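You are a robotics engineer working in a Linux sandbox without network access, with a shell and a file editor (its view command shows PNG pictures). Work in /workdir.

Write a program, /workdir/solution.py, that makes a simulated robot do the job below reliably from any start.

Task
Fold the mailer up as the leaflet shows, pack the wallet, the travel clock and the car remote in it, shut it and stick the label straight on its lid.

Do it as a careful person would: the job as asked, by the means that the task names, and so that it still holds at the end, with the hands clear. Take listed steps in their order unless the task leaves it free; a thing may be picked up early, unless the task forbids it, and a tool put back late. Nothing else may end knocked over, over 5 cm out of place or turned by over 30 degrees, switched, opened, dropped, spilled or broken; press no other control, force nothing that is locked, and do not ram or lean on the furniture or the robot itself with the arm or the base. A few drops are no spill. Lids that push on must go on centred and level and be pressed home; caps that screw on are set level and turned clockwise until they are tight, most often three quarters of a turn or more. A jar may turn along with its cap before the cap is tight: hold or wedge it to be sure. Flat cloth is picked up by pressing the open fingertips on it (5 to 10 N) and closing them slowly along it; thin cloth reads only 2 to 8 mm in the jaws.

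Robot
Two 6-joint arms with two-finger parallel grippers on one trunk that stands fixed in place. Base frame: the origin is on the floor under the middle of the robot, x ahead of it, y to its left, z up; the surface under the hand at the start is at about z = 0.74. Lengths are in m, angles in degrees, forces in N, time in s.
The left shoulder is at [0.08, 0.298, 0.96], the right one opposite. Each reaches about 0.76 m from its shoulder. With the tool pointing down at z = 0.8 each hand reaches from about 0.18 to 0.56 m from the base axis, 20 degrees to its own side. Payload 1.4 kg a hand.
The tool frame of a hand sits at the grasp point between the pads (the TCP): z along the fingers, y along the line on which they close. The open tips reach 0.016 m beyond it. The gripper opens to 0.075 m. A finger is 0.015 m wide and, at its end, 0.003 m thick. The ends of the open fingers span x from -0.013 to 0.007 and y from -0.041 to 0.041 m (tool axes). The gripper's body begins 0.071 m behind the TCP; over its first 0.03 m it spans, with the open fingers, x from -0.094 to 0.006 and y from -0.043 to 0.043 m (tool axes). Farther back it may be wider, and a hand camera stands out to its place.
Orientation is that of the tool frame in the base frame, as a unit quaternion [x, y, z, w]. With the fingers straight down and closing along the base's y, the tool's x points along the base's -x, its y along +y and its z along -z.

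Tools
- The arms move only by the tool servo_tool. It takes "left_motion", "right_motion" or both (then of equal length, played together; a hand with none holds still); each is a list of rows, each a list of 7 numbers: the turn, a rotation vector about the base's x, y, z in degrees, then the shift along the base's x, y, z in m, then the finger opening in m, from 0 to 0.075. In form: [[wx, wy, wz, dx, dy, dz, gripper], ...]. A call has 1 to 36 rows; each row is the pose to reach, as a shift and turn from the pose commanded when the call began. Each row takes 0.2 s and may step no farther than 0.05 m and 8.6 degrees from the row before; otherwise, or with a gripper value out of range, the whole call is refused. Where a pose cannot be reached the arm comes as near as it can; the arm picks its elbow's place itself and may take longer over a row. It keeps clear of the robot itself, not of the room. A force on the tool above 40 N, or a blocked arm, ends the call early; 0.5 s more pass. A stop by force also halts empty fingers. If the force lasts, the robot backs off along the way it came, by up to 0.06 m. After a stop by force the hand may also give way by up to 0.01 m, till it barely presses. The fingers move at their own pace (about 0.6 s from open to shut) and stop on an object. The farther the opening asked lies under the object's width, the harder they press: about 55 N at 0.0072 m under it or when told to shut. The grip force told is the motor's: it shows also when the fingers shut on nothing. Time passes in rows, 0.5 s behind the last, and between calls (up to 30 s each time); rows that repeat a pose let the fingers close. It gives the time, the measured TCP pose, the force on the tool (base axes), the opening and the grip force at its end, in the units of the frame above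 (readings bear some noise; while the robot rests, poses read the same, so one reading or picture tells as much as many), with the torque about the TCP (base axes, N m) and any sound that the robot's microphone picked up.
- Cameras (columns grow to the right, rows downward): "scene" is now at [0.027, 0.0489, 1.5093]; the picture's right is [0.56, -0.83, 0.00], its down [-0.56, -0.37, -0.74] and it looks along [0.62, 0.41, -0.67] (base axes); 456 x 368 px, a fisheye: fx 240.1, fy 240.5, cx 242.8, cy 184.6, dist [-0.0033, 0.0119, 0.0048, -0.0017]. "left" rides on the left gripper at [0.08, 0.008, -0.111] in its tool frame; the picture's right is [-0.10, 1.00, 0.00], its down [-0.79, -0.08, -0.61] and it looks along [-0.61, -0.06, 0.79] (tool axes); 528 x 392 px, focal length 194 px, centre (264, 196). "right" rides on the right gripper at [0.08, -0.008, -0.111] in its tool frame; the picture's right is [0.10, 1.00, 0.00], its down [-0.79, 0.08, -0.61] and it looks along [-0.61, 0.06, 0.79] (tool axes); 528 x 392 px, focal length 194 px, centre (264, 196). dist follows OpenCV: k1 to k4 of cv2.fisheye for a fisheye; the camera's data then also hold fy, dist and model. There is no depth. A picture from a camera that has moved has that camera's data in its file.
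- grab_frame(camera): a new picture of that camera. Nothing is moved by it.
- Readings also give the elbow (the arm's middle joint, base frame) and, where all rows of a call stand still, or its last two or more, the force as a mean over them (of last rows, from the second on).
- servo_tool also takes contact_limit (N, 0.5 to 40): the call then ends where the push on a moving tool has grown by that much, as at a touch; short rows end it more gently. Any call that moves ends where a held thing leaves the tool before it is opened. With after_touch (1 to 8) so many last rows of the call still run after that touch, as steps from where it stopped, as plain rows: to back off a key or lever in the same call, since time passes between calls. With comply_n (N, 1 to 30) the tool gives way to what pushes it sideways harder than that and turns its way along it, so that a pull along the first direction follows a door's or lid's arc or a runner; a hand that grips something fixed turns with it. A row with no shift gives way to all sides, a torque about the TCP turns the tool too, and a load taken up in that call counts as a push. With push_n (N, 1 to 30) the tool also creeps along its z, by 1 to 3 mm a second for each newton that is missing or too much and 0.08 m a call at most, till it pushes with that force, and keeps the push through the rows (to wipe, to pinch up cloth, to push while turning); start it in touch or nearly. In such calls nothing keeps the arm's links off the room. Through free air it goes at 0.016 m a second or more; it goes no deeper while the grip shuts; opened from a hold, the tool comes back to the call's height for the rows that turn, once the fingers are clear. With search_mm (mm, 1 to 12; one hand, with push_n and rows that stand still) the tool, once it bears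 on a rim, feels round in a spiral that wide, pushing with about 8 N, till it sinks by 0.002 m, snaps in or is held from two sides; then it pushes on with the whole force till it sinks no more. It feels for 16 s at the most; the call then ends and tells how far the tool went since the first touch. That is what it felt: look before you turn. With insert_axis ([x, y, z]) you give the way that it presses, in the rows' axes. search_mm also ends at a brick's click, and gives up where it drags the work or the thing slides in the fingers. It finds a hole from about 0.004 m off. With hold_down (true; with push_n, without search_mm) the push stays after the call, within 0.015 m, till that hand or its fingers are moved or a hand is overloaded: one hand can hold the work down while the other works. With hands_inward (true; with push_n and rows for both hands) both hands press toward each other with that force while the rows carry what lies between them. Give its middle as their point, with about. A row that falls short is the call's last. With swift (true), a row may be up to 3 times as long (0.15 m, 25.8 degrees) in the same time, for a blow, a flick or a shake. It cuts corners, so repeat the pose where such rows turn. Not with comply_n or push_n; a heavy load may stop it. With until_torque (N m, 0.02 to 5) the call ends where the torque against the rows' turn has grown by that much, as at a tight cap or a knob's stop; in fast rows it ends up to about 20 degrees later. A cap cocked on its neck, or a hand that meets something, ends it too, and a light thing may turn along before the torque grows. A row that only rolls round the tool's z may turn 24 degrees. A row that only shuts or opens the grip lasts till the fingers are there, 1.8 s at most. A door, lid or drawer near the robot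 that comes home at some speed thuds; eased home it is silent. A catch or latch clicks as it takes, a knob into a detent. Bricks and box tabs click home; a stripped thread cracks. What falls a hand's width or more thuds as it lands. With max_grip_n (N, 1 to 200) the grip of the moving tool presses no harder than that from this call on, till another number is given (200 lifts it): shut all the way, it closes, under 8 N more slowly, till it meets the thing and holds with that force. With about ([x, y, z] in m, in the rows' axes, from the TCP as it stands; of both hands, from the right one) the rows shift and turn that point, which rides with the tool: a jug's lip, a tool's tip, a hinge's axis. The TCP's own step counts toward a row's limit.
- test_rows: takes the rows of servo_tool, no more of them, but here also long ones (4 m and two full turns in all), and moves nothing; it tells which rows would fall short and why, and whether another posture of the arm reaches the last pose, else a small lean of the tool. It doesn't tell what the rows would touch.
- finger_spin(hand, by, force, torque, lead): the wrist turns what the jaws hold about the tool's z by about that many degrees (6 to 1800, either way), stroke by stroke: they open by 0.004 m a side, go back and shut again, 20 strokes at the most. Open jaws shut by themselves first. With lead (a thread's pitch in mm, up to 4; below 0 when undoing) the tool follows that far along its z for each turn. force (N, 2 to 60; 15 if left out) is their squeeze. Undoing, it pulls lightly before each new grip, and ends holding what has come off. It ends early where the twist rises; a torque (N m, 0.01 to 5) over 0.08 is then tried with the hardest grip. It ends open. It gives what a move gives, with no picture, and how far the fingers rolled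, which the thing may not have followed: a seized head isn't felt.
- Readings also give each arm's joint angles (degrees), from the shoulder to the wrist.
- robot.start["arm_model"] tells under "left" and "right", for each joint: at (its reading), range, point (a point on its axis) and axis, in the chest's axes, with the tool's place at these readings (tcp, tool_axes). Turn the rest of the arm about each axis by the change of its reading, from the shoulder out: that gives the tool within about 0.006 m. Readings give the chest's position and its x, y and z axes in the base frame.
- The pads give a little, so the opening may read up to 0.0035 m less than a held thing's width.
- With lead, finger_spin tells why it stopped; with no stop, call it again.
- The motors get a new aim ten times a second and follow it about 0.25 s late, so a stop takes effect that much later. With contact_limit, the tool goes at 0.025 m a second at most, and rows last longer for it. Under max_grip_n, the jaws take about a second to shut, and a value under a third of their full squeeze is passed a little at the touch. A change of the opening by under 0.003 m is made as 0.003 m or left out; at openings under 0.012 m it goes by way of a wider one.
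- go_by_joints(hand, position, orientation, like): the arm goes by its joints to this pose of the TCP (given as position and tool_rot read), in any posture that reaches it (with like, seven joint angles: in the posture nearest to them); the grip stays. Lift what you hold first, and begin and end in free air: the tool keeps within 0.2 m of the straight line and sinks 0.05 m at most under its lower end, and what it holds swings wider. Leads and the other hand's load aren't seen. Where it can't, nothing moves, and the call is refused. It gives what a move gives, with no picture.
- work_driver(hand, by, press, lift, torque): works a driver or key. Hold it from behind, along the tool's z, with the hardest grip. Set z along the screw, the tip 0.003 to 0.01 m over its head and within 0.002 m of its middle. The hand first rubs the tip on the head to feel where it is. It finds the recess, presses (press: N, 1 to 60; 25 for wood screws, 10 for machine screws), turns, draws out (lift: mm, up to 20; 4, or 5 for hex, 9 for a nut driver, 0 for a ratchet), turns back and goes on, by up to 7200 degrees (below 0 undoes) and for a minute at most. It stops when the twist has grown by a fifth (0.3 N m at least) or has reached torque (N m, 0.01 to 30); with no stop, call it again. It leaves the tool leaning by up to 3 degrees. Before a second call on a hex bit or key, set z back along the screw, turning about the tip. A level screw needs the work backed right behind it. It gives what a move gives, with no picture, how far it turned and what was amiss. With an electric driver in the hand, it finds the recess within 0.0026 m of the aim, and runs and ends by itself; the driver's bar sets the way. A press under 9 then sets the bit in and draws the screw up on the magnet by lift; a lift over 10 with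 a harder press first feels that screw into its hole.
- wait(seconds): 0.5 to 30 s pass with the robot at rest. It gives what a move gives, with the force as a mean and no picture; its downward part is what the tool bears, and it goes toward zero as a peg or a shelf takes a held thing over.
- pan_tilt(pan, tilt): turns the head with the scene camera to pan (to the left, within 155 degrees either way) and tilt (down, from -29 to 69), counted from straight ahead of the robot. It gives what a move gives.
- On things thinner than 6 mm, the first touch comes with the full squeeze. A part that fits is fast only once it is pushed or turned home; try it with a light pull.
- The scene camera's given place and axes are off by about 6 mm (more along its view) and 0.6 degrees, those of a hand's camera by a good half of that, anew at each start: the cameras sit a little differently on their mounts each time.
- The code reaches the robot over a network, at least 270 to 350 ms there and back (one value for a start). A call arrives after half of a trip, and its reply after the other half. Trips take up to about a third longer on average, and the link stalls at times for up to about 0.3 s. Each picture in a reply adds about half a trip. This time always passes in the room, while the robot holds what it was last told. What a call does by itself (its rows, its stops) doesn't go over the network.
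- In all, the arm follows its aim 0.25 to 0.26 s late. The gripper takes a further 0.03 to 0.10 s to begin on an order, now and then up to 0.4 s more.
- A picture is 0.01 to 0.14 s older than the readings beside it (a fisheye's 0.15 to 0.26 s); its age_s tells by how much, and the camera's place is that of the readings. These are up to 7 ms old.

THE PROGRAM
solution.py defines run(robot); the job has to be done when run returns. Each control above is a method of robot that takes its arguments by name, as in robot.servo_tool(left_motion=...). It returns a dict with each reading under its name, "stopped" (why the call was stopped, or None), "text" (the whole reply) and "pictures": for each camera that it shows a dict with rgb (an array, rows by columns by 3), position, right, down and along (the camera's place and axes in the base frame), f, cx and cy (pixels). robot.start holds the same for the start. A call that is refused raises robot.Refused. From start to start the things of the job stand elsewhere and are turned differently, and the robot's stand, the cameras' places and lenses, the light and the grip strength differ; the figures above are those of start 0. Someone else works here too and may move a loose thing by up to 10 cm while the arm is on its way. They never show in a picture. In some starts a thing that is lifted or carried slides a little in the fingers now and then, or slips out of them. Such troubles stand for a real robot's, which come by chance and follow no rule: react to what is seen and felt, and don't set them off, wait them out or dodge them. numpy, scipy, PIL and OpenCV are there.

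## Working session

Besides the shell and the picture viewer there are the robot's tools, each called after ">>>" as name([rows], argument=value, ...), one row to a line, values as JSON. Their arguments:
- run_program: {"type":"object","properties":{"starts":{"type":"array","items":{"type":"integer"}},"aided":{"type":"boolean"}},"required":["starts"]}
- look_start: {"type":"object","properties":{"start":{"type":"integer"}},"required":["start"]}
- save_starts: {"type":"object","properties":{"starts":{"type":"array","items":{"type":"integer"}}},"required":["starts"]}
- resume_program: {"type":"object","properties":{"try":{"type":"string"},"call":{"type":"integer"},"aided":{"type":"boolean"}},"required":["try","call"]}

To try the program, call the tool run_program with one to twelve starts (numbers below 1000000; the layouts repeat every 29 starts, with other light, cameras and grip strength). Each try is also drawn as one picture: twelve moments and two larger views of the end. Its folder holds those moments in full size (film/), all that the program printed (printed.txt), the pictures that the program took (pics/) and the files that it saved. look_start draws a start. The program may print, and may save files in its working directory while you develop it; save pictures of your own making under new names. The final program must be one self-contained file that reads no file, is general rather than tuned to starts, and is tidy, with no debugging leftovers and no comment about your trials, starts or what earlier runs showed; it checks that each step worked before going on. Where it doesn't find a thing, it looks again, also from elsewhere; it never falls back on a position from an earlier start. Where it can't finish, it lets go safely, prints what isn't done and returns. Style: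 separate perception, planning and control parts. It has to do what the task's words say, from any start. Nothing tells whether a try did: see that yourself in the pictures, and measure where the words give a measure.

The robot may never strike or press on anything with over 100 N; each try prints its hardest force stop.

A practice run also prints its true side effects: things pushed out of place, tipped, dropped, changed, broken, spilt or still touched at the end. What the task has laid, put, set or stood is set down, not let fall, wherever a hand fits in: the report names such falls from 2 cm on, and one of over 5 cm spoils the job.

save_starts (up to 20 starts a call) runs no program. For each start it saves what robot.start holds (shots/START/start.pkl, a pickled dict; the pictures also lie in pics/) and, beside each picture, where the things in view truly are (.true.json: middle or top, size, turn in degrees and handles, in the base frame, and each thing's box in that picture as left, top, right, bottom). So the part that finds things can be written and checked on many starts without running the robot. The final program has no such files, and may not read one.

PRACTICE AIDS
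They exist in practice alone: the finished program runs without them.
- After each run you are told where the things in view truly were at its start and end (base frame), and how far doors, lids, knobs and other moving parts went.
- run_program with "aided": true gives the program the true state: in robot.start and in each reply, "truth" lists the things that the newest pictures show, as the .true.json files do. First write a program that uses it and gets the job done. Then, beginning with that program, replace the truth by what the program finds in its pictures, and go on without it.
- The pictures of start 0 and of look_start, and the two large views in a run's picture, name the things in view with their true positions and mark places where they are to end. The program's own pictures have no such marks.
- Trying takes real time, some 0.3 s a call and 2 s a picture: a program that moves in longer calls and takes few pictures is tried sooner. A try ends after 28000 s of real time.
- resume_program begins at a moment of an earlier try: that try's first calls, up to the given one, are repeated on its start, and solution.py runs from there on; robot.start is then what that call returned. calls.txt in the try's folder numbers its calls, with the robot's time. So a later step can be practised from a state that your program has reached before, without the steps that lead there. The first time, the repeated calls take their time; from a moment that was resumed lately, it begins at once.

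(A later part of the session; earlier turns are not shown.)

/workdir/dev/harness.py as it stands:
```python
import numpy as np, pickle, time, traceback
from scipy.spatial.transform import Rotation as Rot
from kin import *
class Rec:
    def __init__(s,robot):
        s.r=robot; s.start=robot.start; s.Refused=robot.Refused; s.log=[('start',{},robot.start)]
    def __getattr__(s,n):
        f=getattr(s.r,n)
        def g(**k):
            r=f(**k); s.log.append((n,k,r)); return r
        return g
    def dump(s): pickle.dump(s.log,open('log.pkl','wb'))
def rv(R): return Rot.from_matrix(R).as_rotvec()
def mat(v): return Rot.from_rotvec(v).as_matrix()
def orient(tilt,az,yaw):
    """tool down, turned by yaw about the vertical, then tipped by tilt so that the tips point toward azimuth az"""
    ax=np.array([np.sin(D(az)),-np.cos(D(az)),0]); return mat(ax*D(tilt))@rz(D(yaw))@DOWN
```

```bash
cd /workdir; cat dev/lib3.py dev/kin.py dev/geo.py
```

```text
from lib2 import *
import lib2, lib0, geo
from geo import ori, frames, on, fmt
DRY=[None]
class Bot(lib2.Bot):
    exp=None; skip=()
    def __init__(s,robot):
        if robot is not None: return super().__init__(robot)
        s.r=type('R',(),{'dump':lambda s:0,'log':[]})(); s.worst={}
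    def load(s,path):
        super().load(path)
        if DRY[0] is not None:
            old=s.box.copy(); s.box=np.array([*DRY[0][:2],D(DRY[0][2])]); M=rz(s.box[2]-old[2]); sh=lambda p: M@(p-[*old[:2],0])+[*s.box[:2],0]
            for h,A in s.arm.items():
                if A.goal[0][2]<0.97 and abs(A.goal[0][1])<0.3: A.goal=(sh(A.goal[0]),M@A.goal[1]); A.des=A.cmd=A.solve(*A.goal)[0]
    def P(s,p,R,g=0,F=(0,0,0),side=0,d=0,px=0):
        pt=np.array((px/1000,side*g/2000,0.016-d/1000)); R=rz(s.box[2]+np.pi/2)@R
        return s.W(p)-R@pt,R,g/1000,s.Fb(F),pt
    def tr(s,name='mailer'):
        for t in s.last.get('truth',[]):
            if t['name']==name: return t
    def play(s,paths,hold=1,**kw):
        if DRY[0] is None: return super().play(paths,hold,**kw)
        S=geo.Scene([*s.box[:2],np.degrees(s.box[2])]); n=max(map(len,paths.values()))
        def put(k,v): s.worst[k]=min(s.worst.get(k,(1e9,)),v)
        for i in sorted({*range(0,n,3),n-1}):
            A={}
            for h,v in paths.items(): it=v[min(i,len(v)-1)]; s.arm[h].cmd,s.arm[h].g=it[:2]; s.arm[h].des=it[2] if len(it)>2 else it[0]
            for h in SIDE:
                a=s.arm[h].cmd; A[h]=dict(h=h,a=a,parts=geo.armparts(h,a,s.arm[h].g))
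                if h not in paths: continue
                lim=np.minimum(a-LO,HI-a); put(h[0]+'m',(np.degrees(lim.min()),'J%d'%(lim.argmin()+1))); put(h[0]+'p',geo.plat(A[h]))
                d=np.linalg.norm(fk(h,a)[0]-fk(h,s.arm[h].des)[0])*1000; put(h[0]+'o',(140-d,'offset'))
                if a[2]<D(30): put(h[0]+'e',(np.degrees(a[2])-14,'far'))
            put('aa',geo.pair(A['left']['parts'],A['right']['parts']))
            if s.exp is not None:
                F=s.exp(i/max(1,n-1)) if callable(s.exp) else s.exp; F=F if 'base' in F else frames(F)
                for h in SIDE:
                    p,R=s.arm[h].pose(getattr(s.arm[h],'des',s.arm[h].cmd)); a=ik(h,p,R)[0]
                    put(h[0]+'b',S.vsbox(dict(h=h,a=a,parts=geo.armparts(h,a,s.arm[h].g),tip=p+R@[0,0,0.016]),F,s.skip,28))
    def st(s,tag='',hands='lr'):
        if DRY[0] is None: return super().st(tag,hands)
        o=[k+'='+fmt(v) for k,v in s.worst.items() if v[0]<{'a':20,'m':6,'e':8,'p':10,'b':8,'o':10}[k[1]]]; s.worst={}
        if o: print('  ',tag,*o)
    def look(s,*c):
        if DRY[0] is None: super().look(*c)
    def save(s,n):
        if DRY[0] is None: super().save(n)
    def retrue(s):
        if DRY[0] is None: super().retrue()
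import numpy as np
from scipy.spatial.transform import Rotation as Rot
SIDE={'left':1,'right':-1}
def rx(a): c,s=np.cos(a),np.sin(a); return np.array([[1,0,0],[0,c,-s],[0,s,c]])
def ry(a): c,s=np.cos(a),np.sin(a); return np.array([[c,0,s],[0,1,0],[-s,0,c]])
def rz(a): c,s=np.cos(a),np.sin(a); return np.array([[c,-s,0],[s,c,0],[0,0,1]])
D=np.radians
UP=0.264; FORE=np.array([-0.06,0,0.245]); WR=0.074; TOOL=np.array([0.0443,0,0.1662])
LO=D([-148,-88,2,-88,-88,-118]); HI=D([148,118,175,88,88,118])
def joints(hand,q):
    s=SIDE[hand]; return D([-s*q[0],q[1],q[3],q[4],-s*(q[5]-90),-s*q[6]])
def chain(hand,a):
    R=rz(a[0]); p0=np.array([0.06,0.3*SIDE[hand],0.96]); P=[p0]; A=[R[:,2]]
    p=p0+R@[0.02,0,0]; P.append(p); A.append(R[:,1]); R=R@ry(a[1])
    p=p+R@[0,0,UP]; P.append(p); A.append(R[:,1]); R=R@ry(a[2])
    p=p+R@FORE; P.append(p); A.append(R[:,1]); R=R@ry(a[3])
    p=p+R@[0,0,WR]; P.append(p); A.append(R[:,0]); R=R@rx(a[4])
    P.append(p); A.append(R[:,2]); R=R@rz(a[5])
    return p+R@TOOL,R,np.array(P),np.array(A)
def fk(hand,a): return chain(hand,a)[:2]
def ik(hand,p,R):
    w=np.asarray(p)-R@TOOL-[0.06,0.3*SIDE[hand],0.96]
    a0=np.arctan2(w[1],w[0]); M=rz(-a0)@R
    a4=-np.arcsin(np.clip(M[1,2],-1,1)); th=np.arctan2(M[0,2],M[2,2])%(2*np.pi); a5=np.arctan2(M[1,0],M[1,1])
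    u=np.hypot(w[0],w[1])-0.02-WR*np.sin(th); v=w[2]-WR*np.cos(th)
    L=np.linalg.norm(FORE); d=np.hypot(u,v); c=(d*d-UP*UP-L*L)/(2*UP*L)
    e=np.arccos(np.clip(c,-1,1)); a1=np.arctan2(u,v)-np.arctan2(L*np.sin(e),UP+L*np.cos(e)); a2=e+np.arctan2(0.06,0.245)
    a=np.array([a0,a1,a2,th-a1-a2,a4,a5])
    margin=min(np.min(a-LO),np.min(HI-a),(UP+L-d)*10)
    return a,margin
DOWN=np.diag([-1.,1,-1])
"""articulated mailer and clearance checks (mm, box frame)"""
import numpy as np
from kin import *
from harness import orient, mat, rv
from clear import armparts, pair, handparts
def mirror(P): return [(-x,y) for x,y in P[::-1]]
def rect(x0,x1,y0,y1): return [(x0,y0),(x1,y0),(x1,y1),(x0,y1)]
EAR=[(95,52.5),(140.6,57),(140.6,102.5),(115.6,117.2),(95,118.7)]
WING=[(87,123),(110,128.2),(120,134.2),(130.3,142.2),(140.6,152.3),(149.6,163.5),(149.6,186.9),(87,209)]
# name: parent, hinge point, axis, outline
PAN={'base':(None,None,None,rect(-98,98,-49,49)),
 'fw':('base',(0,-49),(-1,0),rect(-95,95,-120.7,-49)),
 'bw':('base',(0,49),(1,0),rect(-95,95,49,120)),
 'l':('bw',(0,120),(1,0),rect(-87,87,120,215)),
 'tf':('l',(0,215),(1,0),[(-83,215),(83,215),(83,260),(77,274.5),(63,280.5),(-63,280.5),(-77,274.5),(-83,260)])}
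for k,s in (('r',1),('l',-1)):
    m=(lambda P:P) if s>0 else mirror
    PAN[k+'fe']=('fw',(95*s,0),(0,-s),m([(x,-y) for x,y in EAR[::-1]]))
    PAN[k+'be']=('bw',(95*s,0),(0,-s),m(EAR))
    PAN[k+'lw']=('l',(87*s,0),(0,-s),m(WING))
    PAN[k+'ow']=('base',(98*s,0),(0,-s),m(rect(98,170,-51,51)))
    PAN[k+'wt']=(k+'ow',(170*s,0),(0,-s),m(rect(170,176,-47,47)))
    PAN[k+'iw']=(k+'wt',(176*s,0),(0,-s),m([(176,-47),(246.2,-43.6),(249,0),(246.2,43.6),(176,47)]))
def frames(ang,R0=np.eye(3),t0=np.zeros(3)):
    F={}
    for k,(par,h,ax,_) in PAN.items():
        if par is None: F[k]=(R0,t0); continue
        R=mat(np.array([*ax,0.])*D(ang.get(k,0))); h=np.array([*h,1.5]); Rp,tp=F[par]; F[k]=(Rp@R,Rp@(h-R@h)+tp)
    return F
def on(ang,k,x,y,z=1.5):
    R,t=frames(ang)[k]; return R@[x,y,z]+t
EDG={}
for k,v in PAN.items():
    P=np.array(v[3],float); d=np.roll(P,-1,0)-P; n=np.stack([d[:,1],-d[:,0]],1); n/=np.linalg.norm(n,axis=1,keepdims=True); EDG[k]=(n,(n*P).sum(1))
def pdist(F,k,P):
    R,t=F[k]; Q=(P-t)@R; n,c=EDG[k]; a=(Q[:,:2]@n.T-c).max(1); b=abs(Q[:,2]-1.5)-1.5
    return np.hypot(np.maximum(a,0),np.maximum(b,0))
class Scene:
    def __init__(s,box): s.box=np.array(box,float); s.M=rz(D(box[2])); s.c=np.array([box[0],box[1],0.74])
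    def arm(s,h,p,tilt,az,yaw,g=0,side=0,px=0,pz=16,F=None):
        R=rz(D(s.box[2]+90))@(orient(tilt,az,yaw) if np.isscalar(tilt) else tilt); tip=s.M@np.array(p)/1000+s.c
        a,m=ik(h,tip-R@np.array([px,side*g/2,pz])/1000,R); A=armparts(h,a,g/1000)
        return dict(h=h,a=a,m=m,parts=A,tip=tip)
    def vsbox(s,A,F,skip=(),near=22):
        best=(99,'','')
        for part,P in A['parts'].items():
            if part in('upper',): continue
            Q=(P-s.c)@s.M*1000; far=np.linalg.norm(P-A['tip'],axis=1)*1000>near
            if part[0]=='f' and part!='fore': far=((P-A['tip'])@fk(A['h'],A['a'])[1][:,2])<-near/1000
            if far.any(): best=min(best,(Q[far,2].min(),part,'table'))
            for k in F:
                q=Q[far] if k in skip else Q
                if len(q): best=min(best,(pdist(F,k,q).min(),part,k))
        return best
def plat(A):
    best=(99,'')
    for k,P in A['parts'].items():
        if k=='upper': continue
        front=0.14 if k=='cam' else 0.165
        d=np.linalg.norm(np.maximum(0,np.maximum(P-[front,0.45,0.89],[-1,-0.45,0.8]-P)),axis=1).min()*1000; best=min(best,(d,k))
    return best
def fmt(t): return '%.0f'%t[0]+':'+'/'.join(t[1:])
def draw(S,arms,F,views=((-60,25),(0,89),(0,5),(-90,5)),size=400):
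    import cv2
    out=[]
    for az,el in views:
        V=(rz(D(az))@rx(-D(el))); im=np.full((size,size,3),255,np.uint8); sc=size/620
        def pr(Q): X=(np.asarray(Q,float)-[0,30,90])@V; return np.stack([size/2+sc*X[...,0],size/2-sc*X[...,2]],-1)
        for A,c in zip(arms,((220,120,120),(120,120,220))):
            for P in A['parts'].values():
                u=pr((P-S.c)@S.M*1000).astype(int); u=u[((u>=0)&(u<size)).all(1)]; im[u[:,1],u[:,0]]=c
        for k,(R,t) in F.items():
            cv2.polylines(im,[(pr(np.array([(x,y,1.5) for x,y in PAN[k][3]])@R.T+t)*8).astype(np.int32)],True,(0,0,0),1,cv2.LINE_AA,3)
        out.append(im)
    return np.hstack(out)
def ori(fwd,side,yaw,head=0):
    """yaw about the vertical, then leaning to the right by side, then tips forward by fwd, then turned by head"""
    return rz(D(head))@ry(-D(fwd))@rx(D(side))@rz(D(yaw))@DOWN
def check(boxes,steps):
    """steps: (tag, frames, [(hand, p, R, g, side, pz, skip)...])"""
    for tag,F,hands in steps:
        worst={}
        for box in boxes:
            S=Scene(box); A=[S.arm(h,p,R,0,0,g,sd,0,pz) for h,p,R,g,sd,pz,_ in hands]
            def put(k,v): worst[k]=min(worst.get(k,(1e9,)),v)
            for a,hh in zip(A,hands):
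                lim=np.minimum(a['a']-LO,HI-a['a']); j=lim.argmin()
                put(a['h'][0]+'m',(np.degrees(a['m']),'J%d'%(j+1) if lim[j]<=a['m']+1e-9 else 'far')); put(a['h'][0]+'p',plat(a)); put(a['h'][0]+'b',S.vsbox(a,F,hh[6],28))
            if len(A)>1: put('aa',pair(A[0]['parts'],A[1]['parts']))
        print(tag,*[k+'='+fmt(v) for k,v in worst.items() if v[0]<(40 if k!='aa' else 100)])
```

```bash
cd /workdir; cat dev/lib4.py
```

```text
from lib3 import *
import lib3
I=lambda a,x,y: float(np.interp(a,x,y))
class Side:
    """waypoints written for the right hand working, mirrored for s=-1; w = worker, h = holder"""
    def __init__(z,b,s): z.b=b; z.s=s; z.n={'w':'r' if s>0 else 'l','h':'l' if s>0 else 'r'}
    def P(z,p,fwd,lean,yaw,g=0,F=(0,0,0),side=0,px=0,d=0,head=0):
        s=z.s; return z.b.P([s*p[0],p[1],p[2]],ori(fwd,s*lean,s*yaw,s*head),g,(s*F[0],F[1],F[2]),s*side,d,px)
    def move(z,v=0.01,hold=2,**k): z.b.move(v,hold,**{z.n[a]:w for a,w in k.items()})
    def goto(z,**k): z.b.goto(**{z.n[a]:w for a,w in k.items()})
    def H(z,x,y,h,F=(0,0,0),fw=0,ln=-30,yaw=-90): return z.P([x,y,h],fw,ln,yaw,0,F,px=5)
def wait(b,t):
    if DRY[0] is None: b.last=b.r.wait(seconds=t)
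def rotx(a): return rx(D(a))
def Q(S,p,R,g=0,F=(0,0,0),side=0,d=16,px=0):
    """waypoint with the tool's axes R given in the box frame for the right hand; mirrored for the left"""
    s=S.s; b=S.b; M=np.diag([s,1,1.]); R=M@R@np.diag([1,s,1.])
    return b.P(M@np.array(p,float),rz(-np.pi/2)@R,g,M@np.array(F,float),s*side,d,px)
def bo(*a): return rz(np.pi/2)@ori(*a)
def prise(S,N=8,top=100):
    E=lambda x,z,n=0,d=0: S.P([x,-22,z],10,10,0,25,(-n,0,-d),-1,5)
    H=lambda z,F=(0,0,0): S.H(142,10,z,F,10,-35,0)
    S.goto(w=E(256,60)); S.goto(h=H(50))
    def A(a,r=70.2,k=1):
        c,s=cs(a); n=k*I(a,[30,70],[N,4]); f=k*min(1.7,a*0.16)
        return S.P([176+r*c,-22,0.5+r*s],10,I(a,[0,100],[10,20]),0,25,(-n*c-f*s,0,f*c-n*s),-1,5)
    S.move(h=[H(3),H(3,[2,0,-14])],w=[E(256,10),E(256,1),E(256,1,0,1.5)],hold=0)
    S.move(0.003,w=[E(249,0,2,1.5),E(246,0,4,3)],hold=0)
    S.move(h=[H(3,[N-4,0,-10-N])],w=[E(246,0,N,3)])
    S.move(0.004,w=[A(a) for a in range(4,41,4)]); S.b.st('p40','')
    S.move(0.006,h=[H(3,[2,0,-14])],w=[A(a) for a in range(45,top+1,5)]); S.b.st('peak','')
    S.move(w=[A(top,k=0),A(top,95,0)]); S.b.st('rest','')
    S.move(h=[H(3),H(60)],w=[S.P([240,-22,110],10,10,0,25)])
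def grip(S,a=90,fw=0,g=0,r=48,y=0,tilt=0,fz=0,lift=0,off=0,dy=0):
    """hand on the inner wall that stands at a; the base tilted about its front (tilt>0) or back (tilt<0) hinge"""
    c,s=cs(a); p=np.array([175+r*c+off*s,y,2+r*s-off*c]); R=ry(D(90-a))@bo(fw,0,0)
    h=np.array([0,-49 if tilt>0 else 49,1.5]); T=rotx(tilt)
    return Q(S,T@(p-h)+h+[0,dy,lift],T@R,g,(0,0,-fz))
def _ang(s):
    T={''.join(w[0] for w in t['name'].split()[1:]):t for t in s.last.get('truth',[]) if 'now' in t}; o={k:t['now'] for k,t in T.items()}
    for k,t in T.items():
        if k[1:] in('fe','be') and k[1]+'w' not in o:
            a=rz(s.box[2]).T@t['axis']; a=a*(1 if k[0]=='l' else -1)*(1 if k[1]=='b' else -1); o[k[1]+'w']=np.degrees(np.arctan2(a[2],a[1]*(1 if k[1]=='b' else -1)))
    return {k:v for k,v in o.items() if abs(v)>1.5}
Bot.ang=_ang
def axes(u,n):
    """tool axes: z along u, y as near n as can be"""
    z=np.array(u,float); z/=np.linalg.norm(z); y=n-z*(z@n); y/=np.linalg.norm(y); return np.stack([np.cross(y,z),y,z],1)
def sweep(b,key,a0,a1,**k): b.exp=lambda t: {**k,key:a0+(a1-a0)*t}
def front(S,a,f=1,x=-50,off=0):
    c,s=cs(a); F=f*I(a,[40,80,145],[0.5,3,3.5])
    if a<90: p=[x,-49-72*c-1.5*s-3-off,1.5+72*s-15]; F=(0,F,0)
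    else: p=[x,-49-57*c-4.5*s,1.5+57*s-3*c]; F=(0,F*s,F*c)
    return Q(S,p,bo(18,15,90),0,F,d=0)
def back(S,a,f=1,x=62,r=192,g=50,off=0):
    c,s=cs(a); n=np.array([0,-s,c]); u=bo(I(a,[35,90,145],[25,0,10]),I(a,[35,90,145],[55,55,35]),0)[:,2]
    F=f*I(a,[35,80,145],[0.3,1.2,1.3]); gap=1.5+off+(83-x)*max(0,-u@n)/abs(u[0])
    return Q(S,np.array([x,49+r*c,1.5+r*s])-gap*n,axes(u,n),g,F*n,side=-1,d=0)
def ear(S,k,a,w,f=1,r=38,v=33,off=0):
    """k: 'f' or 'b'; w: the wall's angle at rest"""
    c,s=cs(a); F=f*I(a,[0,15,150],[0,1.8,2.8]); ang={k+'w':w+F*c*v*0.18,'r'+k+'e':a}; Re,te=frames(ang)['r'+k+'e']; n=Re[:,2]
    if k=='f': R=bo(I(a,[0,60,150],[28,32,25]),I(a,[0,60,150],[30,30,52]),I(a,[0,60,150],[-45,-45,-25]))
    else: x=[0,20,40,60,85]; R=bo(I(a,x,[-18,-18,-15,30,48]),I(a,x,[60,58,50,42,30]),I(a,x,[45,45,25,-15,-30]))
    gap=abs(n@R[:,0])*6.5+abs(n@R[:,1])*3+off
    return Q(S,Re@[95+r,(49+v)*(1 if k=='b' else -1),-gap]+te,R,0,F*n,d=0)
def side(S,ow,iw,g=0,n=0,fw=25,r=48):
    """pinch on the inner wall with the outer wall raised by ow"""
    c,s=cs(ow); c2,s2=cs(ow+iw); p=[98+77*c+r*c2,0,2+77*s+r*s2]
    return Q(S,p,ry(D(90-ow-iw))@bo(fw,0,0),g,(-n*c,0,-n*s))
def fork(S,x,z,g=75,F=(0,0,0),fw=27,y=2,ln=0): return Q(S,[x,y,z],bo(fw,ln,0),g,F,side=1,d=0)
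def palm(S,x,z,g,f=0,fw=44,y=-32): return Q(S,[x,y,z],bo(fw,0,0),g,(0,0,-f),d=76,px=8)
def setgrip(b,h,n):
    if DRY[0] is None: A=b.arm[h]; b.play({h:[(A.cmd,A.g,A.des)]},0,max_grip_n=n)
def heard(b,n0): return DRY[0] is None and any('click' in str(r.get('heard','')) for _,_,r in b.r.log[n0:])
def roll(S):
    b=S.b; h={'r':'right','l':'left'}[S.n['w']]; w=S.n['w']
    def K(x,z,ln,g=75,F=(0,0,0),y=5): return Q(S,[x,y,z],ry(D(ln))@bo(36,0,0),g,F,side=1,d=0)
    def V(ow,th,L,F=2):
        u=np.array(cs(ow)); n=np.array([-u[1],u[0]]); t=I(th,[105,170],[12,55]); A=[98,1.5]+72*u+6*np.array(cs(ow+t))
        P=A+48*np.array(cs(ow+th))+2*np.array(cs(ow+th-90)); O=[98,1.5]+L*u-1.5*n; d=O-P
        return K(*P,np.degrees(np.arctan2(-d[1],d[0])),np.hypot(*d),(F*n[0],0,F*n[1]),I(th,[105,170],[5,10]))
    S.move(0.02,w=[K(215,150,50),K(200,85,50)]); b.st('near',w)
    S.move(0.006,w=[K(x,z,50,F=F) for x,z,F in [(134,97,(-1,0,0)),(112,83,(-1,0,-1))]]); b.st('over',w)
    S.move(0.006,w=[V(45,105,66,1)],hold=3); b.st('caught',w); b.look(S.n['h'])
    S.move(0.005,w=[V(a,I(a,[45,65],[105,98]),I(a,[45,70],[66,55])) for a in range(50,91,5)]); b.st('up',w)
    S.move(0.004,w=[V(90,t,I(t,[100,165],[55,29]),1) for t in range(105,166,5)],hold=3); b.st('165',w)
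    S.move(w=[palm(S,95,88,16)],hold=5); b.st('16',w)
    setgrip(b,h,8); S.move(w=[palm(S,95,82,0)],hold=8); b.st('shut',w); n0=len(b.r.log)
    for z,f in((76,3),(75,14),(75,22),(75,30)):
        S.move(0.003,w=[palm(S,95,z,0,f)],hold=3); b.st('z%d f%d'%(z,f),w)
        if heard(b,n0): break
    else:
        S.move(w=[palm(S,95,75,16,30)],hold=6); b.st('open',w)
    S.move(w=[palm(S,95,80,25)],hold=4); setgrip(b,h,200); S.move(w=[palm(S,95,160,25)]); b.st('rest',w)
def _tips():
    s=np.arange(0,50,1.5); x0=np.interp(s,[0,56],[-7,-52]); x1=np.interp(s,[0,76],[6,10]); t=np.interp(s,[0,20,40,55],[3,7,12,18])
    return np.concatenate([np.stack([x,k*t,-s],1) for x in (x0,x1,(x0+x1)/2) for k in (1,-1)])
TIPS=_tips()
def push(S,k,ang,uv,R,F=0,off=0,inward=0):
    """shut fingertips behind the flat point uv of panel k, just touching it"""
    Re,te=frames(ang)[k]; L=TIPS@R.T@Re; n,c=geo.EDG[k]; ins=((L[:,:2]+uv)@n.T-c).max(1)<0; ins[0]=True
    return Q(S,Re@[*uv,-L[ins,2].max()-off]+te,R,0,F*Re[:,2]-inward*Re[:,0],d=0)
def ear(S,k,a,w,f=1,r=37,v=38,off=0,give=0.18):
    c,s=cs(a); F=f*I(a,[0,15,150],[0,1.8,2.8]); ang={k+'w':w+F*c*v*give,'r'+k+'e':a}
    if k=='f': R=bo(I(a,[0,60,150],[28,32,25]),I(a,[0,60,150],[30,30,52]),I(a,[0,60,150],[-45,-45,-25]))
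    else: R=bo(50,I(a,[0,20,110,150],[30,24,26,12]),I(a,[0,20,60,110,150],[-38,-30,-30,-15,0]))
    return push(S,'r'+k+'e',ang,np.array([95+r,(49+v)*(1 if k=='b' else -1)]),R,F,off,f*I(a,[0,10,30,50],[0,1.5,1.5,0]) if k=='b' else 0)
def fpin(S,g,f=0,up=0,a=90,x=38):
    c,s=cs(a); r=32+up; return Q(S,[x+up*0.5,-49-r*c,1.5+r*s],rotx(90-a)@bo(0,28,90),g,(0,0,-f),d=0)
def holdfront(S,a=81,f=16):
    S.goto(w=fpin(S,30,up=110,a=a)); S.move(w=[fpin(S,30,a=a)]); S.move(w=[fpin(S,0,a=a)],hold=4); S.move(w=[fpin(S,0,4),fpin(S,0,f)])
def dropfront(S):
    S.move(w=[fpin(S,0)]); S.move(w=[fpin(S,30)],hold=3); S.move(0.02,w=[fpin(S,30,up=110)])
def ears(S,st,bw):
    b=S.b; w=S.n['w']; b.exp=st; b.skip=('fw',w+'be',w+'fe')
    E=lambda k,a,*p,**kw: ear(S,k,a,bw if k=='b' else 90,*p,give=0.18*(k=='b' and bw<85),**kw)
    S.goto(w=S.P([200,60,110],50,30,-38)); S.move(0.02,w=[E('b',0,0,off=14,r=60,v=50),E('b',0,0,off=4)]); b.st('at be',w); b.exp=None
    S.move(0.005,w=[E('b',a) for a in range(5,146,5)]); b.st('be',w)
    wait(b,3); S.move(w=[E('b',a,0) for a in range(140,69,-10)]+[E('b',70,0,v=100,off=10)]); b.st('rest',w)
    S.goto(w=E('f',0,v=100,off=15)); S.move(w=[E('f',0,off=12)])
    S.move(0.005,w=[E('f',a) for a in range(5,150,5)]); b.st('fe',w)
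    wait(b,3); S.move(w=[E('f',a,0) for a in range(140,69,-10)]+[E('f',70,0,v=100,off=10)]); b.st('rest',w)
    st.update({w+'fe':88,w+'be':88})
def repush(S,a0=55):
    S.goto(w=S.P([200,60,200],20,40,90,50)); S.goto(w=back(S,a0,0,x=120,off=10)); S.move(w=[back(S,a0,0,off=10)])
    S.move(0.015,w=[back(S,a) for a in range(a0+5,101,5)]); S.b.st('bw',S.n['w']); S.move(0.015,w=[back(S,a,0) for a in range(95,79,-5)]+[back(S,80,0,off=20),back(S,80,0,x=170,off=20)]); S.b.st('rest',S.n['w'])
def hoist(S):
    b=S.b; w=S.n['w']
    S.goto(w=S.P([230,20,170],10,40,30,30)); S.goto(w=side(S,0,50,30,r=110)); S.move(w=[side(S,0,50,30)]); S.move(w=[side(S,0,50)],hold=4); b.st('pinch',w); b.exp=None
    S.move(w=[side(S,0,a) for a in range(55,91,5)])
    S.move(w=[side(S,a,90,n=0) for a in range(5,26,5)]); b.st('ow25',w)
    S.move(w=[side(S,a,min(90,115-a),n=3) for a in range(30,71,5)]); b.st('ow',w)
    S.move(w=[side(S,a,50) for a in range(65,34,-5)]); S.move(w=[side(S,35,50,30)],hold=4); S.move(w=[side(S,35,50,30,r=110)]); b.st('rest',w)
def back(S,a,f=1,x=62,r=192,g=50,off=0):
    c,s=cs(a); n=np.array([0,-s,c]); u=bo(I(a,[35,90,145],[25,0,10]),I(a,[35,90,145],[55,55,35]),0)[:,2]
    F=f*I(a,[35,80,145],[0.3,1.2,1.3]); gap=1.5+off+(83-x)*max(0,-u@n)/abs(u[0]); c2,s2=cs(min(a,135))
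    return Q(S,np.array([x,49+r*c,1.5+r*s])-gap*n,axes(u,np.array([0,-s2,c2])),g,F*n,side=-1,d=0)
def back(S,a,f=1,x=62,r=192,g=50,off=0):
    c,s=cs(a); n=np.array([0,-s,c]); u=bo(I(a,[35,90,130,155],[25,0,5,-8]),I(a,[35,90,145],[55,55,35]),0)[:,2]
    F=f*I(a,[35,80,145],[0.3,1.2,1.3]); gap=1.5+off+(83-x)*max(0,-u@n)/abs(u[0]); c2,s2=cs(min(a,135))
    return Q(S,np.array([x,49+r*c,1.5+r*s])-gap*n,axes(u,np.array([0,-s2,c2])),g,F*n,side=-1,d=0)
def ears(S,st,bw,fw):
    b=S.b; w=S.n['w']; b.exp=st; b.skip=('fw',w+'be',w+'fe',S.n['h']+'iw'); W={'b':bw,'f':fw}
    E=lambda k,a,*p,**kw: ear(S,k,a,W[k],*p,give=0.18*(W[k]<85),**kw)
    S.goto(w=S.P([200,60,110],50,30,-38)); S.move(0.02,w=[E('b',0,0,off=14,r=60,v=50),E('b',0,0,off=4)]); b.st('at be',''); b.exp=None
    S.move(0.005,w=[E('b',a) for a in range(5,146,5)]+[E('b',a,0) for a in range(140,69,-10)]+[E('b',70,0,v=100,off=10)]); b.st('be','')
    S.goto(w=E('f',0,v=100,off=15)); S.move(w=[E('f',0,off=12)])
    S.move(0.005,w=[E('f',a) for a in range(5,146,5)]+[E('f',a,0) for a in range(140,69,-10)]+[E('f',70,0,v=100,off=10)]); b.st('fe','')
    st.update({w+'fe':88,w+'be':88})
def roll(S,stop=False):
    b=S.b; h={'r':'right','l':'left'}[S.n['w']]; w=S.n['w']
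    def K(x,z,ln,g=75,F=(0,0,0),y=5): return Q(S,[x,y,z],ry(D(ln))@bo(36,0,0),g,F,side=1,d=0)
    def V(ow,th,L,F=2):
        u=np.array(cs(ow)); n=np.array([-u[1],u[0]]); t=I(th,[105,170],[12,55]); A=[98,1.5]+72*u+6*np.array(cs(ow+t))
        P=A+48*np.array(cs(ow+th))+2*np.array(cs(ow+th-90)); O=[98,1.5]+L*u-1.5*n; d=O-P
        return K(*P,np.degrees(np.arctan2(-d[1],d[0])),np.hypot(*d),(F*n[0],0,F*n[1]),I(th,[105,170],[5,10]))
    S.move(0.02,w=[K(200,150,30,20),K(197,90,30,20)]); b.st('near','')
    S.move(0.006,w=[K(170,94,40,45),K(134,97,50,F=(-1,0,0)),K(112,83,50,F=(-1,0,-1))]); b.st('over','')
    S.move(0.006,w=[V(45,105,66,1)],hold=3); b.st('caught','')
    S.move(0.005,w=[V(a,I(a,[45,65],[105,98]),I(a,[45,70],[66,55])) for a in range(50,91,5)]); b.st('up','')
    S.move(0.004,w=[V(90,t,I(t,[100,165],[55,29]),1) for t in range(105,166,5)],hold=3); b.st('165','')
    S.move(w=[palm(S,95,88,16)],hold=3); b.st('16','')
    if not stop: latch(S)
def latch(S):
    b=S.b; w=S.n['w']; n0=len(b.r.log)
    S.move(0.004,w=[palm(S,95,76,13,3),palm(S,95,75,13,20)],hold=1); b.st('p20',w)
    for k in range(2):
        S.move(w=[palm(S,95,75,0,20)],hold=3); b.st('shut',w)
        S.move(w=[palm(S,95,75,16,20)],hold=3); b.st('open',w)
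        if heard(b,n0): break
        S.move(w=[palm(S,95,75,16,27)],hold=2); b.st('p30',w)
        if heard(b,n0): break
def ears(S,st,bw,fw):
    b=S.b; w=S.n['w']; b.exp=st; b.skip=('fw',w+'be',w+'fe',S.n['h']+'iw'); W={'b':bw,'f':fw}
    E=lambda k,a,*p,**kw: ear(S,k,a,W[k],*p,give=0.18*(W[k]<85),**kw)
    S.goto(w=S.P([200,60,110],50,30,-38)); S.move(0.02,w=[E('b',0,0,off=14,r=60,v=50),E('b',0,0,off=4)]); b.exp=None
    S.move(0.005,w=[E('b',a) for a in range(5,151,5)]); b.st('peak',''); S.move(w=[E('b',a,0) for a in range(140,69,-10)]+[E('b',70,0,v=100,off=10)],hold=0); b.st('be','')
    S.goto(w=E('f',0,v=100,off=15)); S.move(w=[E('f',0,off=12)],hold=0)
    S.move(0.005,w=[E('f',a) for a in range(5,146,5)]); b.st('peak',''); S.move(w=[E('f',a,0) for a in range(140,69,-10)]+[E('f',70,0,v=100,off=10)],hold=0); b.st('fe','')
    st.update({w+'fe':88,w+'be':88})
def hoist(S,fw=25):
    b=S.b; w=S.n['w']; Z=lambda *a,**k: side(S,*a,fw=fw,**k)
    S.goto(w=S.P([230,20,170],10,40,30,30)); S.goto(w=Z(0,50,30,r=110)); S.move(w=[Z(0,50,30)],hold=0); S.move(w=[Z(0,50)],hold=4); b.exp=None
    S.move(w=[Z(0,a) for a in range(55,81,5)]+[Z(a,80) for a in range(5,21,5)]+[Z(a,100-a,n=3) for a in range(25,71,5)]); b.st('ow',w)
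    S.move(w=[Z(a,I(a,[35,65],[50,35])) for a in range(65,34,-5)],hold=0); S.move(w=[Z(35,50,30)],hold=3); S.move(0.02,w=[Z(35,50,30,r=110)],hold=0); b.st('rest','')
def tab(b,k):
    A=b.ang() if DRY[0] is None else {}
    if all(k+n in A for n in('ow','wt','iw')):
        a=np.cumsum([A[k+n] for n in('ow','wt','iw')]); P=np.array([98,1.5])+sum(l*np.array(cs(t)) for l,t in zip((72,6,73),a)); h={'r':'right','l':'left'}[k]
        print('    tab',P.round(2),'w',b.last[h+'_width'],b.last[h+'_gripper_force'],'z',b.where(h,b.arm[h].pt)[2])
def palm(S,x,z,g,f=0,lam=0,fx=0,fw=44,y=-32): return Q(S,[x,y,z],ry(D(-lam))@bo(fw,0,0),g,(-fx,0,-f),d=76,px=8)
def clamp(S,g,lam=0,f=0,z=34,fw=36,y=0,x=95): return Q(S,[x,y,z],ry(D(-lam))@bo(fw,0,0),g,(0,0,-f),d=12)
```

```bash
cd /workdir; cat dev/lib5.py dev/lib6.py
```

```text
from lib4 import *
import lib0, lib1, lib2, lib3
def solve(s,p,R,F=None):
    B=mat(D(s.x[12:15])); a,m=ik(s.h,B.T@(np.asarray(p)-s.b0-s.x[15:18]/1000)+s.b0,B.T@R)
    a=a-D(s.x[:6]); a=a-SAG*grav(s.h,a)
    if F is not None:
        t,T,P,A=chain(s.h,a); tau=((np.cross(t+T@np.array(getattr(s,'pt',(0,0,0.016)))-P,F[:3])+F[3:])*A).sum(1); a=a+tau*(1/STIFF+SAG)
    return a,m
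lib0.Arm.solve=solve
def lpath(s,h,way,v=0.01,w=6,g=None):
    A=s.arm[h]; out=[]; g=A.g if g is None else g; six=lambda F: np.r_[F,np.zeros(6-len(F))]
    for wp in way:
        p,R,g,F,A.pt=wp; F0=six(getattr(A,'F',np.zeros(3))); A.F=F=six(F); p0,R0=A.goal; d=rv(R@R0.T); pt=np.array(A.pt); c0,c=p0+R0@pt,p+R@pt
        n=max(1,int(np.ceil(max(np.linalg.norm(p-p0)/v,np.linalg.norm(d)/D(w),np.linalg.norm((F-F0)*[1,1,1,10,10,10])/2.5)-1e-6)))
        for i in range(1,n+1):
            Ri=mat(d*i/n)@R0; pi=c0+(c-c0)*i/n-Ri@pt; a,m=A.solve(pi,Ri,F0+(F-F0)*i/n); out.append((a,g,A.solve(pi,Ri)[0]))
            if m<0: raise RuntimeError('UNREACHABLE %s %s %s'%(h,p,np.degrees(a).round()))
        A.goal=(p,R)
    return out
Bot.lpath=lpath
def heel(S,x,z,g,f=0,lam=0,psi=0,fx=0,P=0,fw=44,y=-32):
    """palm on the roll; lam, psi swing the tips outward; P: outward push of the inner fingertip, borne by the palm"""
    R=rz(D(-psi))@ry(D(-lam))@bo(fw,0,0); w=list(Q(S,[x,y,z],R,g,(-fx,0,-f),d=76,px=8))
    w[3]=np.r_[w[3],np.cross(w[1]@[-0.008,0,0.073],S.b.Fb([S.s*P,0,0]))]; return w
def reanchor(b):
    if DRY[0] is not None: return
    for h,A in b.arm.items():
        A.des=A.cmd=ik(h,np.array(b.last[h+'_position']),Rot.from_quat(b.last[h+'_tool_rot']).as_matrix())[0]; A.goal=A.pose(A.cmd); A.F=np.zeros(3)
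BOX=dict(fw=90,bw=90,**{k+n:90 for k in 'rl' for n in('ow','wt','iw','fe','be')})
def tpin(S,g,f=0,up=0,a=0,x=30,r=30,ln=20,fy=0):
    c,s=cs(a); r=r+up; return Q(S,[x,49-r*s,167.5+r*c],rotx(a)@bo(0,ln,90),g,(0,fy,-f),d=0)
def wing(S,a,f=1,r=48,v=55,off=0,yaw=-90):
    F=f*I(a,[0,15,160],[0,3.5,3]); R=bo(0,I(a,[0,160],[50,60]),yaw,I(a,[0,40,160],[10,0,-45]))
    return push(S,'rlw',dict(bw=90,rlw=a),np.array([87+r,120+v]),R,F,off)
def foldwing(S,top=160):
    b=S.b; w=S.n['w']; st=dict(BOX,**getattr(b,'k_st',{})); b.exp=st; b.skip=(w+'lw','tf')
    S.goto(w=S.P([200,90,200],0,45,-60)); S.move(0.02,w=[wing(S,0,0,r=90,off=20),wing(S,0,0,off=12)],hold=0); b.st('at wing','')
    for a0,a1 in((0,40),(40,100),(100,top)):
        sweep(b,w+'lw',a0,a1,**st); S.move(0.006,w=[wing(S,a) for a in range(a0+5,a1+1,5)]); b.st('w%d'%a1,'lr')
    b.exp=None; S.move(w=[wing(S,a,0) for a in range(top-10,79,-10)]+[wing(S,80,0,off=20),wing(S,80,0,off=70,v=100)]); b.st('rest','')
    b.k_st={**getattr(b,'k_st',{}),w+'lw':95}
def tpin(S,g,f=0,up=0,a=0,x=45,r=32,ln=50,fy=0):
    c,s=cs(a); r=r+up; return Q(S,[x+up,49-r*s,167.5+r*c],rotx(a)@bo(0,ln,90),g,(0,fy,-f),d=0)
def wing(S,a,f=1,r=48,v=55,off=0):
    F=f*I(a,[0,15,160],[0,3.5,3]); x=[0,40,100,160]; R=bo(0,I(a,x,[42,48,52,65]),30,I(a,x,[-22,-25,-30,-50]))
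    return push(S,'rlw',dict(bw=90,rlw=a),np.array([87+r,120+v]),R,F,off)
def holdtuck(S,f=8):
    S.goto(w=S.P([190,20,240],0,50,60,head=-20)); S.goto(w=tpin(S,30,up=50)); S.move(w=[tpin(S,30)],hold=0); S.move(w=[tpin(S,0)],hold=4); S.move(w=[tpin(S,0,f)]); S.b.st('tuck',S.n['w'])
def droptuck(S):
    S.move(w=[tpin(S,0)]); S.move(w=[tpin(S,30)],hold=3); S.move(0.02,w=[tpin(S,30,up=50)],hold=0)
def foldwing(S,top=160):
    b=S.b; w=S.n['w']; st=dict(BOX,**getattr(b,'k_st',{})); b.exp=st; b.skip=(w+'lw','tf')
    S.goto(w=S.P([210,70,170],0,45,30,head=-25)); S.move(0.02,w=[wing(S,0,0,r=90,off=20),wing(S,0,0,off=12)],hold=0); b.st('at wing','')
    for a0,a1 in((0,40),(40,100),(100,top)):
        sweep(b,w+'lw',a0,a1,**st); S.move(0.006,w=[wing(S,a) for a in range(a0+5,a1+1,5)]); b.st('w%d'%a1,'lr')
    b.exp=None; S.move(w=[wing(S,a,0) for a in range(top-10,79,-10)]+[wing(S,80,0,off=20),wing(S,80,0,off=70,v=120)]); b.st('rest','')
    b.k_st={**getattr(b,'k_st',{}),w+'lw':95}
def lidpts(phi,beta,rt,rl):
    A=np.array([49,72.5])+95*np.array(cs(phi+90))
    return A+rt*np.array(cs(phi+beta+90))+1.5*np.array(cs(phi+beta)),A-rl*np.array(cs(phi+90))+1.5*np.array(cs(phi))
def vtip(S,P,fwd,g,F=(0,0),side=1,ln=25,x=0): return Q(S,[x,*P],rotx(fwd)@bo(0,ln,90),g,(0,*F),side=side,d=0,px=5)
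def vpush(S,phi,beta,f=1,off=0):
    P,_=lidpts(phi,beta,I(beta,[35,100],[48,37]),0); n=f*I(beta,[35,80],[1,7]); P=P+[I(beta,[60,100],[3,0]),off]
    return vtip(S,P,I(beta,[60,115],[0,-8]),75,(n*I(beta,[35,70,115],[-0.4,0.15,0.25]),-n),ln=35)
def vhold(S,phi,beta=125,rt=35,f=4,dg=0):
    P,B=lidpts(phi,beta,rt,rt-3); d=B-P; return vtip(S,P,np.degrees(np.arctan2(d[1],d[0])),np.hypot(*d)+dg,(0,-f),ln=I(phi,[20,50],[35,25]))
def lidpush(S,phi,fwd=0,g=60,f=5,rl=32): return vtip(S,lidpts(phi,0,0,rl)[1],fwd,g,(0,-f),side=-1)
def vpush(S,phi,beta,f=1,off=0):
    P,_=lidpts(phi,beta,I(beta,[35,100],[48,37]),0); n=f*I(beta,[35,80],[1,7]); P=P+[I(beta,[60,100],[3,0]),off]
    return vtip(S,P,I(beta,[60,115],[0,-8]),75,(n*I(beta,[35,70,115],[-0.4,0.15,0.25]),-n),ln=I(beta,[35,100],[52,38]))
def tfork(S,beta,f=1,phi=4,r=36,x=45):
    P,_=lidpts(phi,beta,r,0)
    return Q(S,[x,*P],rotx(min(beta+phi,65))@bo(0,50,90),I(beta,[60,110],[3,40]),(0,1.5*f,-9*f),side=-1,d=0)
def vpush(S,phi,beta,f=1,off=0):
    P,_=lidpts(phi,beta,I(beta,[50,100],[45,37]),0); n=f*I(beta,[50,80],[2,8]); P=P+[0,off]
    return vtip(S,P,I(beta,[60,115],[0,-8]),75,(n*0.2,-n),ln=I(beta,[35,100],[52,42]))
def wpin(S,g,f=0,up=0,aw=82,u=38,v=42,fw=52,fy=0):
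    c,s=cs(aw); R=rz(D(90-aw))@bo(fw,0,0)
    return Q(S,np.array([87+u*c,49-u*s,72.5+v])-up*R[:,2],R,g,(0,fy,-f),d=0)
def wpin(S,g,f=0,up=0,aw=76,u=42,v=52,fw=55,fy=0):
    c,s=cs(aw); R=rz(D(90-aw))@bo(fw,0,0)
    return Q(S,np.array([87+u*c,49-u*s,72.5+v])-up*R[:,2],R,g,(0,fy,-f),d=0)
def tfork(S,beta,f=1,phi=2,r=36,x=45):
    P,_=lidpts(phi,beta,r,0); c,s=cs(beta)
    return Q(S,[x,*P],rotx(min(beta+phi,65))@bo(0,50,90),I(beta,[60,110],[3,40]),(0,-4*f*c,-8.5*f*s),side=-1,d=0)
def vhold(S,phi,beta=125,rt=35,f=4,dg=0):
    P,B=lidpts(phi,beta,rt,rt-3); d=B-P; return vtip(S,P,np.degrees(np.arctan2(d[1],d[0])),np.hypot(*d)+dg,(0,-f*I(phi,[5,25],[0.3,1])),ln=I(phi,[5,50],[55,28]))
def vpush(S,phi,beta,f=1,off=0,r=47):
    P,_=lidpts(phi,beta,r,0); n=f*I(beta,[38,70],[1,7.5]); P=P+[I(beta,[50,90],[2,0]),off]; c,s=cs(beta)
    return vtip(S,P,I(beta,[60,115],[0,-8]),75,(-0.6*n*c,-n*max(s,0.9)),ln=I(beta,[35,100],[52,48]))
def vhold(S,phi,beta=125,rt=45,f=4,dg=0,n=0):
    P,B=lidpts(phi,beta,rt,rt-12); d=B-P; return vtip(S,P,np.degrees(np.arctan2(d[1],d[0])),np.hypot(*d)+dg,(0.3*n,-n-f*I(phi,[5,25],[0.3,1])),ln=I(phi,[5,50],[50,28]))
def vpush(S,phi,beta,f=1,off=0,r=42):
    P,_=lidpts(phi,beta,r,0); n=f*I(beta,[38,70],[1,6]); c,s=cs(beta); P=P+[I(beta,[50,90],[2,0]),0]+off*np.array([c,s])
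    return vtip(S,P,I(beta,[60,115],[0,-8]),75,(-0.6*n*c,-n*max(s,0.9)),ln=I(beta,[35,100],[52,48]))
def vhold(S,phi,beta=138,rt=38,f=4,dg=0,n=0):
    P,B=lidpts(phi,beta,rt,rt-3); d=B-P; return vtip(S,P,np.degrees(np.arctan2(d[1],d[0])),np.hypot(*d)+dg,(0.3*n,-n-f*I(phi,[5,25],[0.3,1])),ln=I(phi,[5,50],[50,28]))
def lidpush(S,phi,fwd=0,g=60,f=5,rl=35): return vtip(S,lidpts(phi,0,0,rl)[1],fwd,g,(0,-f),side=-1)
def actual(b,h):
    """true place of the working point, with the links' give under the load that the command's offset implies"""
    A=b.arm[h]; q=b.q(h); tau=(A.cmd-A.sg*LAG-q)*STIFF; p,R=A.pose(q-SAG*tau); return p+R@A.pt
def trim(b,h,wp,axes=(0,1,2),n=3,tol=2,fmax=12,gain=0.8):
    """corrects the force that goes with the waypoint till the point is there"""
    wp=list(wp); A=b.arm[h]; M=rz(b.box[2])[:,list(axes)]
    for i in range(n if DRY[0] is None else 0):
        e=M.T@(wp[0]+wp[1]@wp[4]-actual(b,h))
        if np.linalg.norm(e)<tol/1000: break
        t,T,P,Ax=chain(h,A.des); J=np.cross(Ax,t+T@wp[4]-P)@M; C=J.T@(J*(1/STIFF+SAG)[:,None])
        F=wp[3]+gain*M@np.linalg.solve(C,e); wp[3]=F*min(1,fmax/np.linalg.norm(F)); b.move(hold=2,**{h[0]:[wp]})
    return rz(b.box[2]).T@wp[3]
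def vpush(S,phi,beta,f=1,off=0,r=42):
    P,_=lidpts(phi,beta,r,0); n=f*I(beta,[38,70],[1,5.5]); c,s=cs(beta); P=P+[I(beta,[50,90],[2,0]),0]+off*np.array([c,s])
    return vtip(S,P,I(beta,[60,115],[0,-8]),75,(-0.8*n*c,-n*s),ln=I(beta,[35,100],[52,48]))
def vhold(S,phi,beta=122,rt=34,f=4,dg=0,n=0,up=0):
    P,B=lidpts(phi,beta,rt,rt-12); d=B-P; return vtip(S,P+[0,up],np.degrees(np.arctan2(d[1],d[0])),np.hypot(*d)+dg,(0.3*n,-n-f*I(phi,[0,20],[0,1])),ln=I(phi,[5,50],[48,28]))
def lidpush(S,phi,fwd=0,g=60,f=5,rl=24): return vtip(S,lidpts(phi,0,0,rl)[1],fwd,g,(0,-f),side=-1)
def lpin(S,g,back=0,up=0,ln=68,hd=-35,x=19,y=-22,z=75.3):
    R=bo(0,ln,0,hd); u=R[:,2]*[1,1,0]; u/=np.linalg.norm(u)
    return Q(S,np.array([x,y,z+up-3*np.cos(D(ln))])-back*u,R,g,d=0)
def lpin(S,g,back=0,up=0,fw=45,yaw=90,x=0,y=-24,z=75.3):
    R=bo(fw,0,yaw)
    return Q(S,np.array([x,y-back,z+up]),R,g,d=0)
from lib5 import *
def prise2(S,N=6,pk=48,top=130):
    b=S.b; w=S.n['w']
    E=lambda x,z,n=0,d=0: S.P([x,-22,z],10,10,0,25,(-n,0,-d),-1,5)
    H=lambda x,z,F=(0,0,0): S.H(x,-15,z,F,10,-42,0)
    S.goto(w=E(256,60)); S.goto(h=H(80,50))
    def A(a,r=148.2,k=1):
        c,s=cs(a); n=k*I(a,[25,48],[N,N-1.5]); f=k*min(0.9,a*0.06)
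        return S.P([98+r*c,-22,0.5+r*s],10,I(a,[0,60],[10,20]),0,25,(-n*c-f*s,0,f*c-n*s),-1,5)
    S.move(h=[H(80,3),H(80,3,[2,0,-14])],w=[E(256,10),E(256,1),E(256,1,0,1.5)],hold=0)
    S.move(0.003,w=[E(249,0,2,1.5),E(246,0,4,3)],hold=0)
    S.move(h=[H(80,3,[N-4,0,-10-N])],w=[E(246,0,N,3)])
    for a0,a1 in((0,16),(16,32),(32,pk)):
        S.move(0.006,w=[A(a) for a in range(a0+4,a1+1,4)]); b.st('s%d'%a1,w)
    def U(a,r=76,deep=18,f=0):
        c,s=cs(a); return S.P([170+r*c,-22,0.5+r*s],10,I(a,[40,70,130],[33,25,32]),0,I(a,[60,100],[40,25]),(-f*s,0,f*c),-1,5,deep)
    S.move(0.015,w=[A(pk,k=0),A(pk-12,170,0),S.P([254,-22,50],10,8,0,40,side=-1,px=5),S.P([254,-22,6],10,8,0,40,side=-1,px=5),S.P([240,-22,6],10,14,0,40,side=-1,px=5)]); b.st('rest',w)
    S.move(0.006,w=[U(20,deep=20),U(28,f=1)],h=[H(80,3),H(80,40)]); b.st('under',w); b.look(w)
    S.move(h=[H(138,40),H(138,3),H(138,3,[0,0,-12])]); b.st('held',w)
    for a0,a1 in((28,36),(36,44),(44,60)):
        S.move(0.004,w=[U(a,f=2) for a in range(a0+4,a1+1,4)]); b.st('p%d'%a1,w)
    S.move(0.006,w=[U(a,I(a,[60,85],[76,60]),I(a,[60,85],[18,0]),2) for a in range(65,top+1,5)]); b.st('peak',w)
    S.move(w=[U(a,60,0) for a in range(top-10,69,-10)]+[U(65,115,0)]); b.st('rest','')
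    S.move(h=[H(138,3),H(138,60)],w=[S.P([240,-22,110],10,10,0,25)]); b.st('free','')
```

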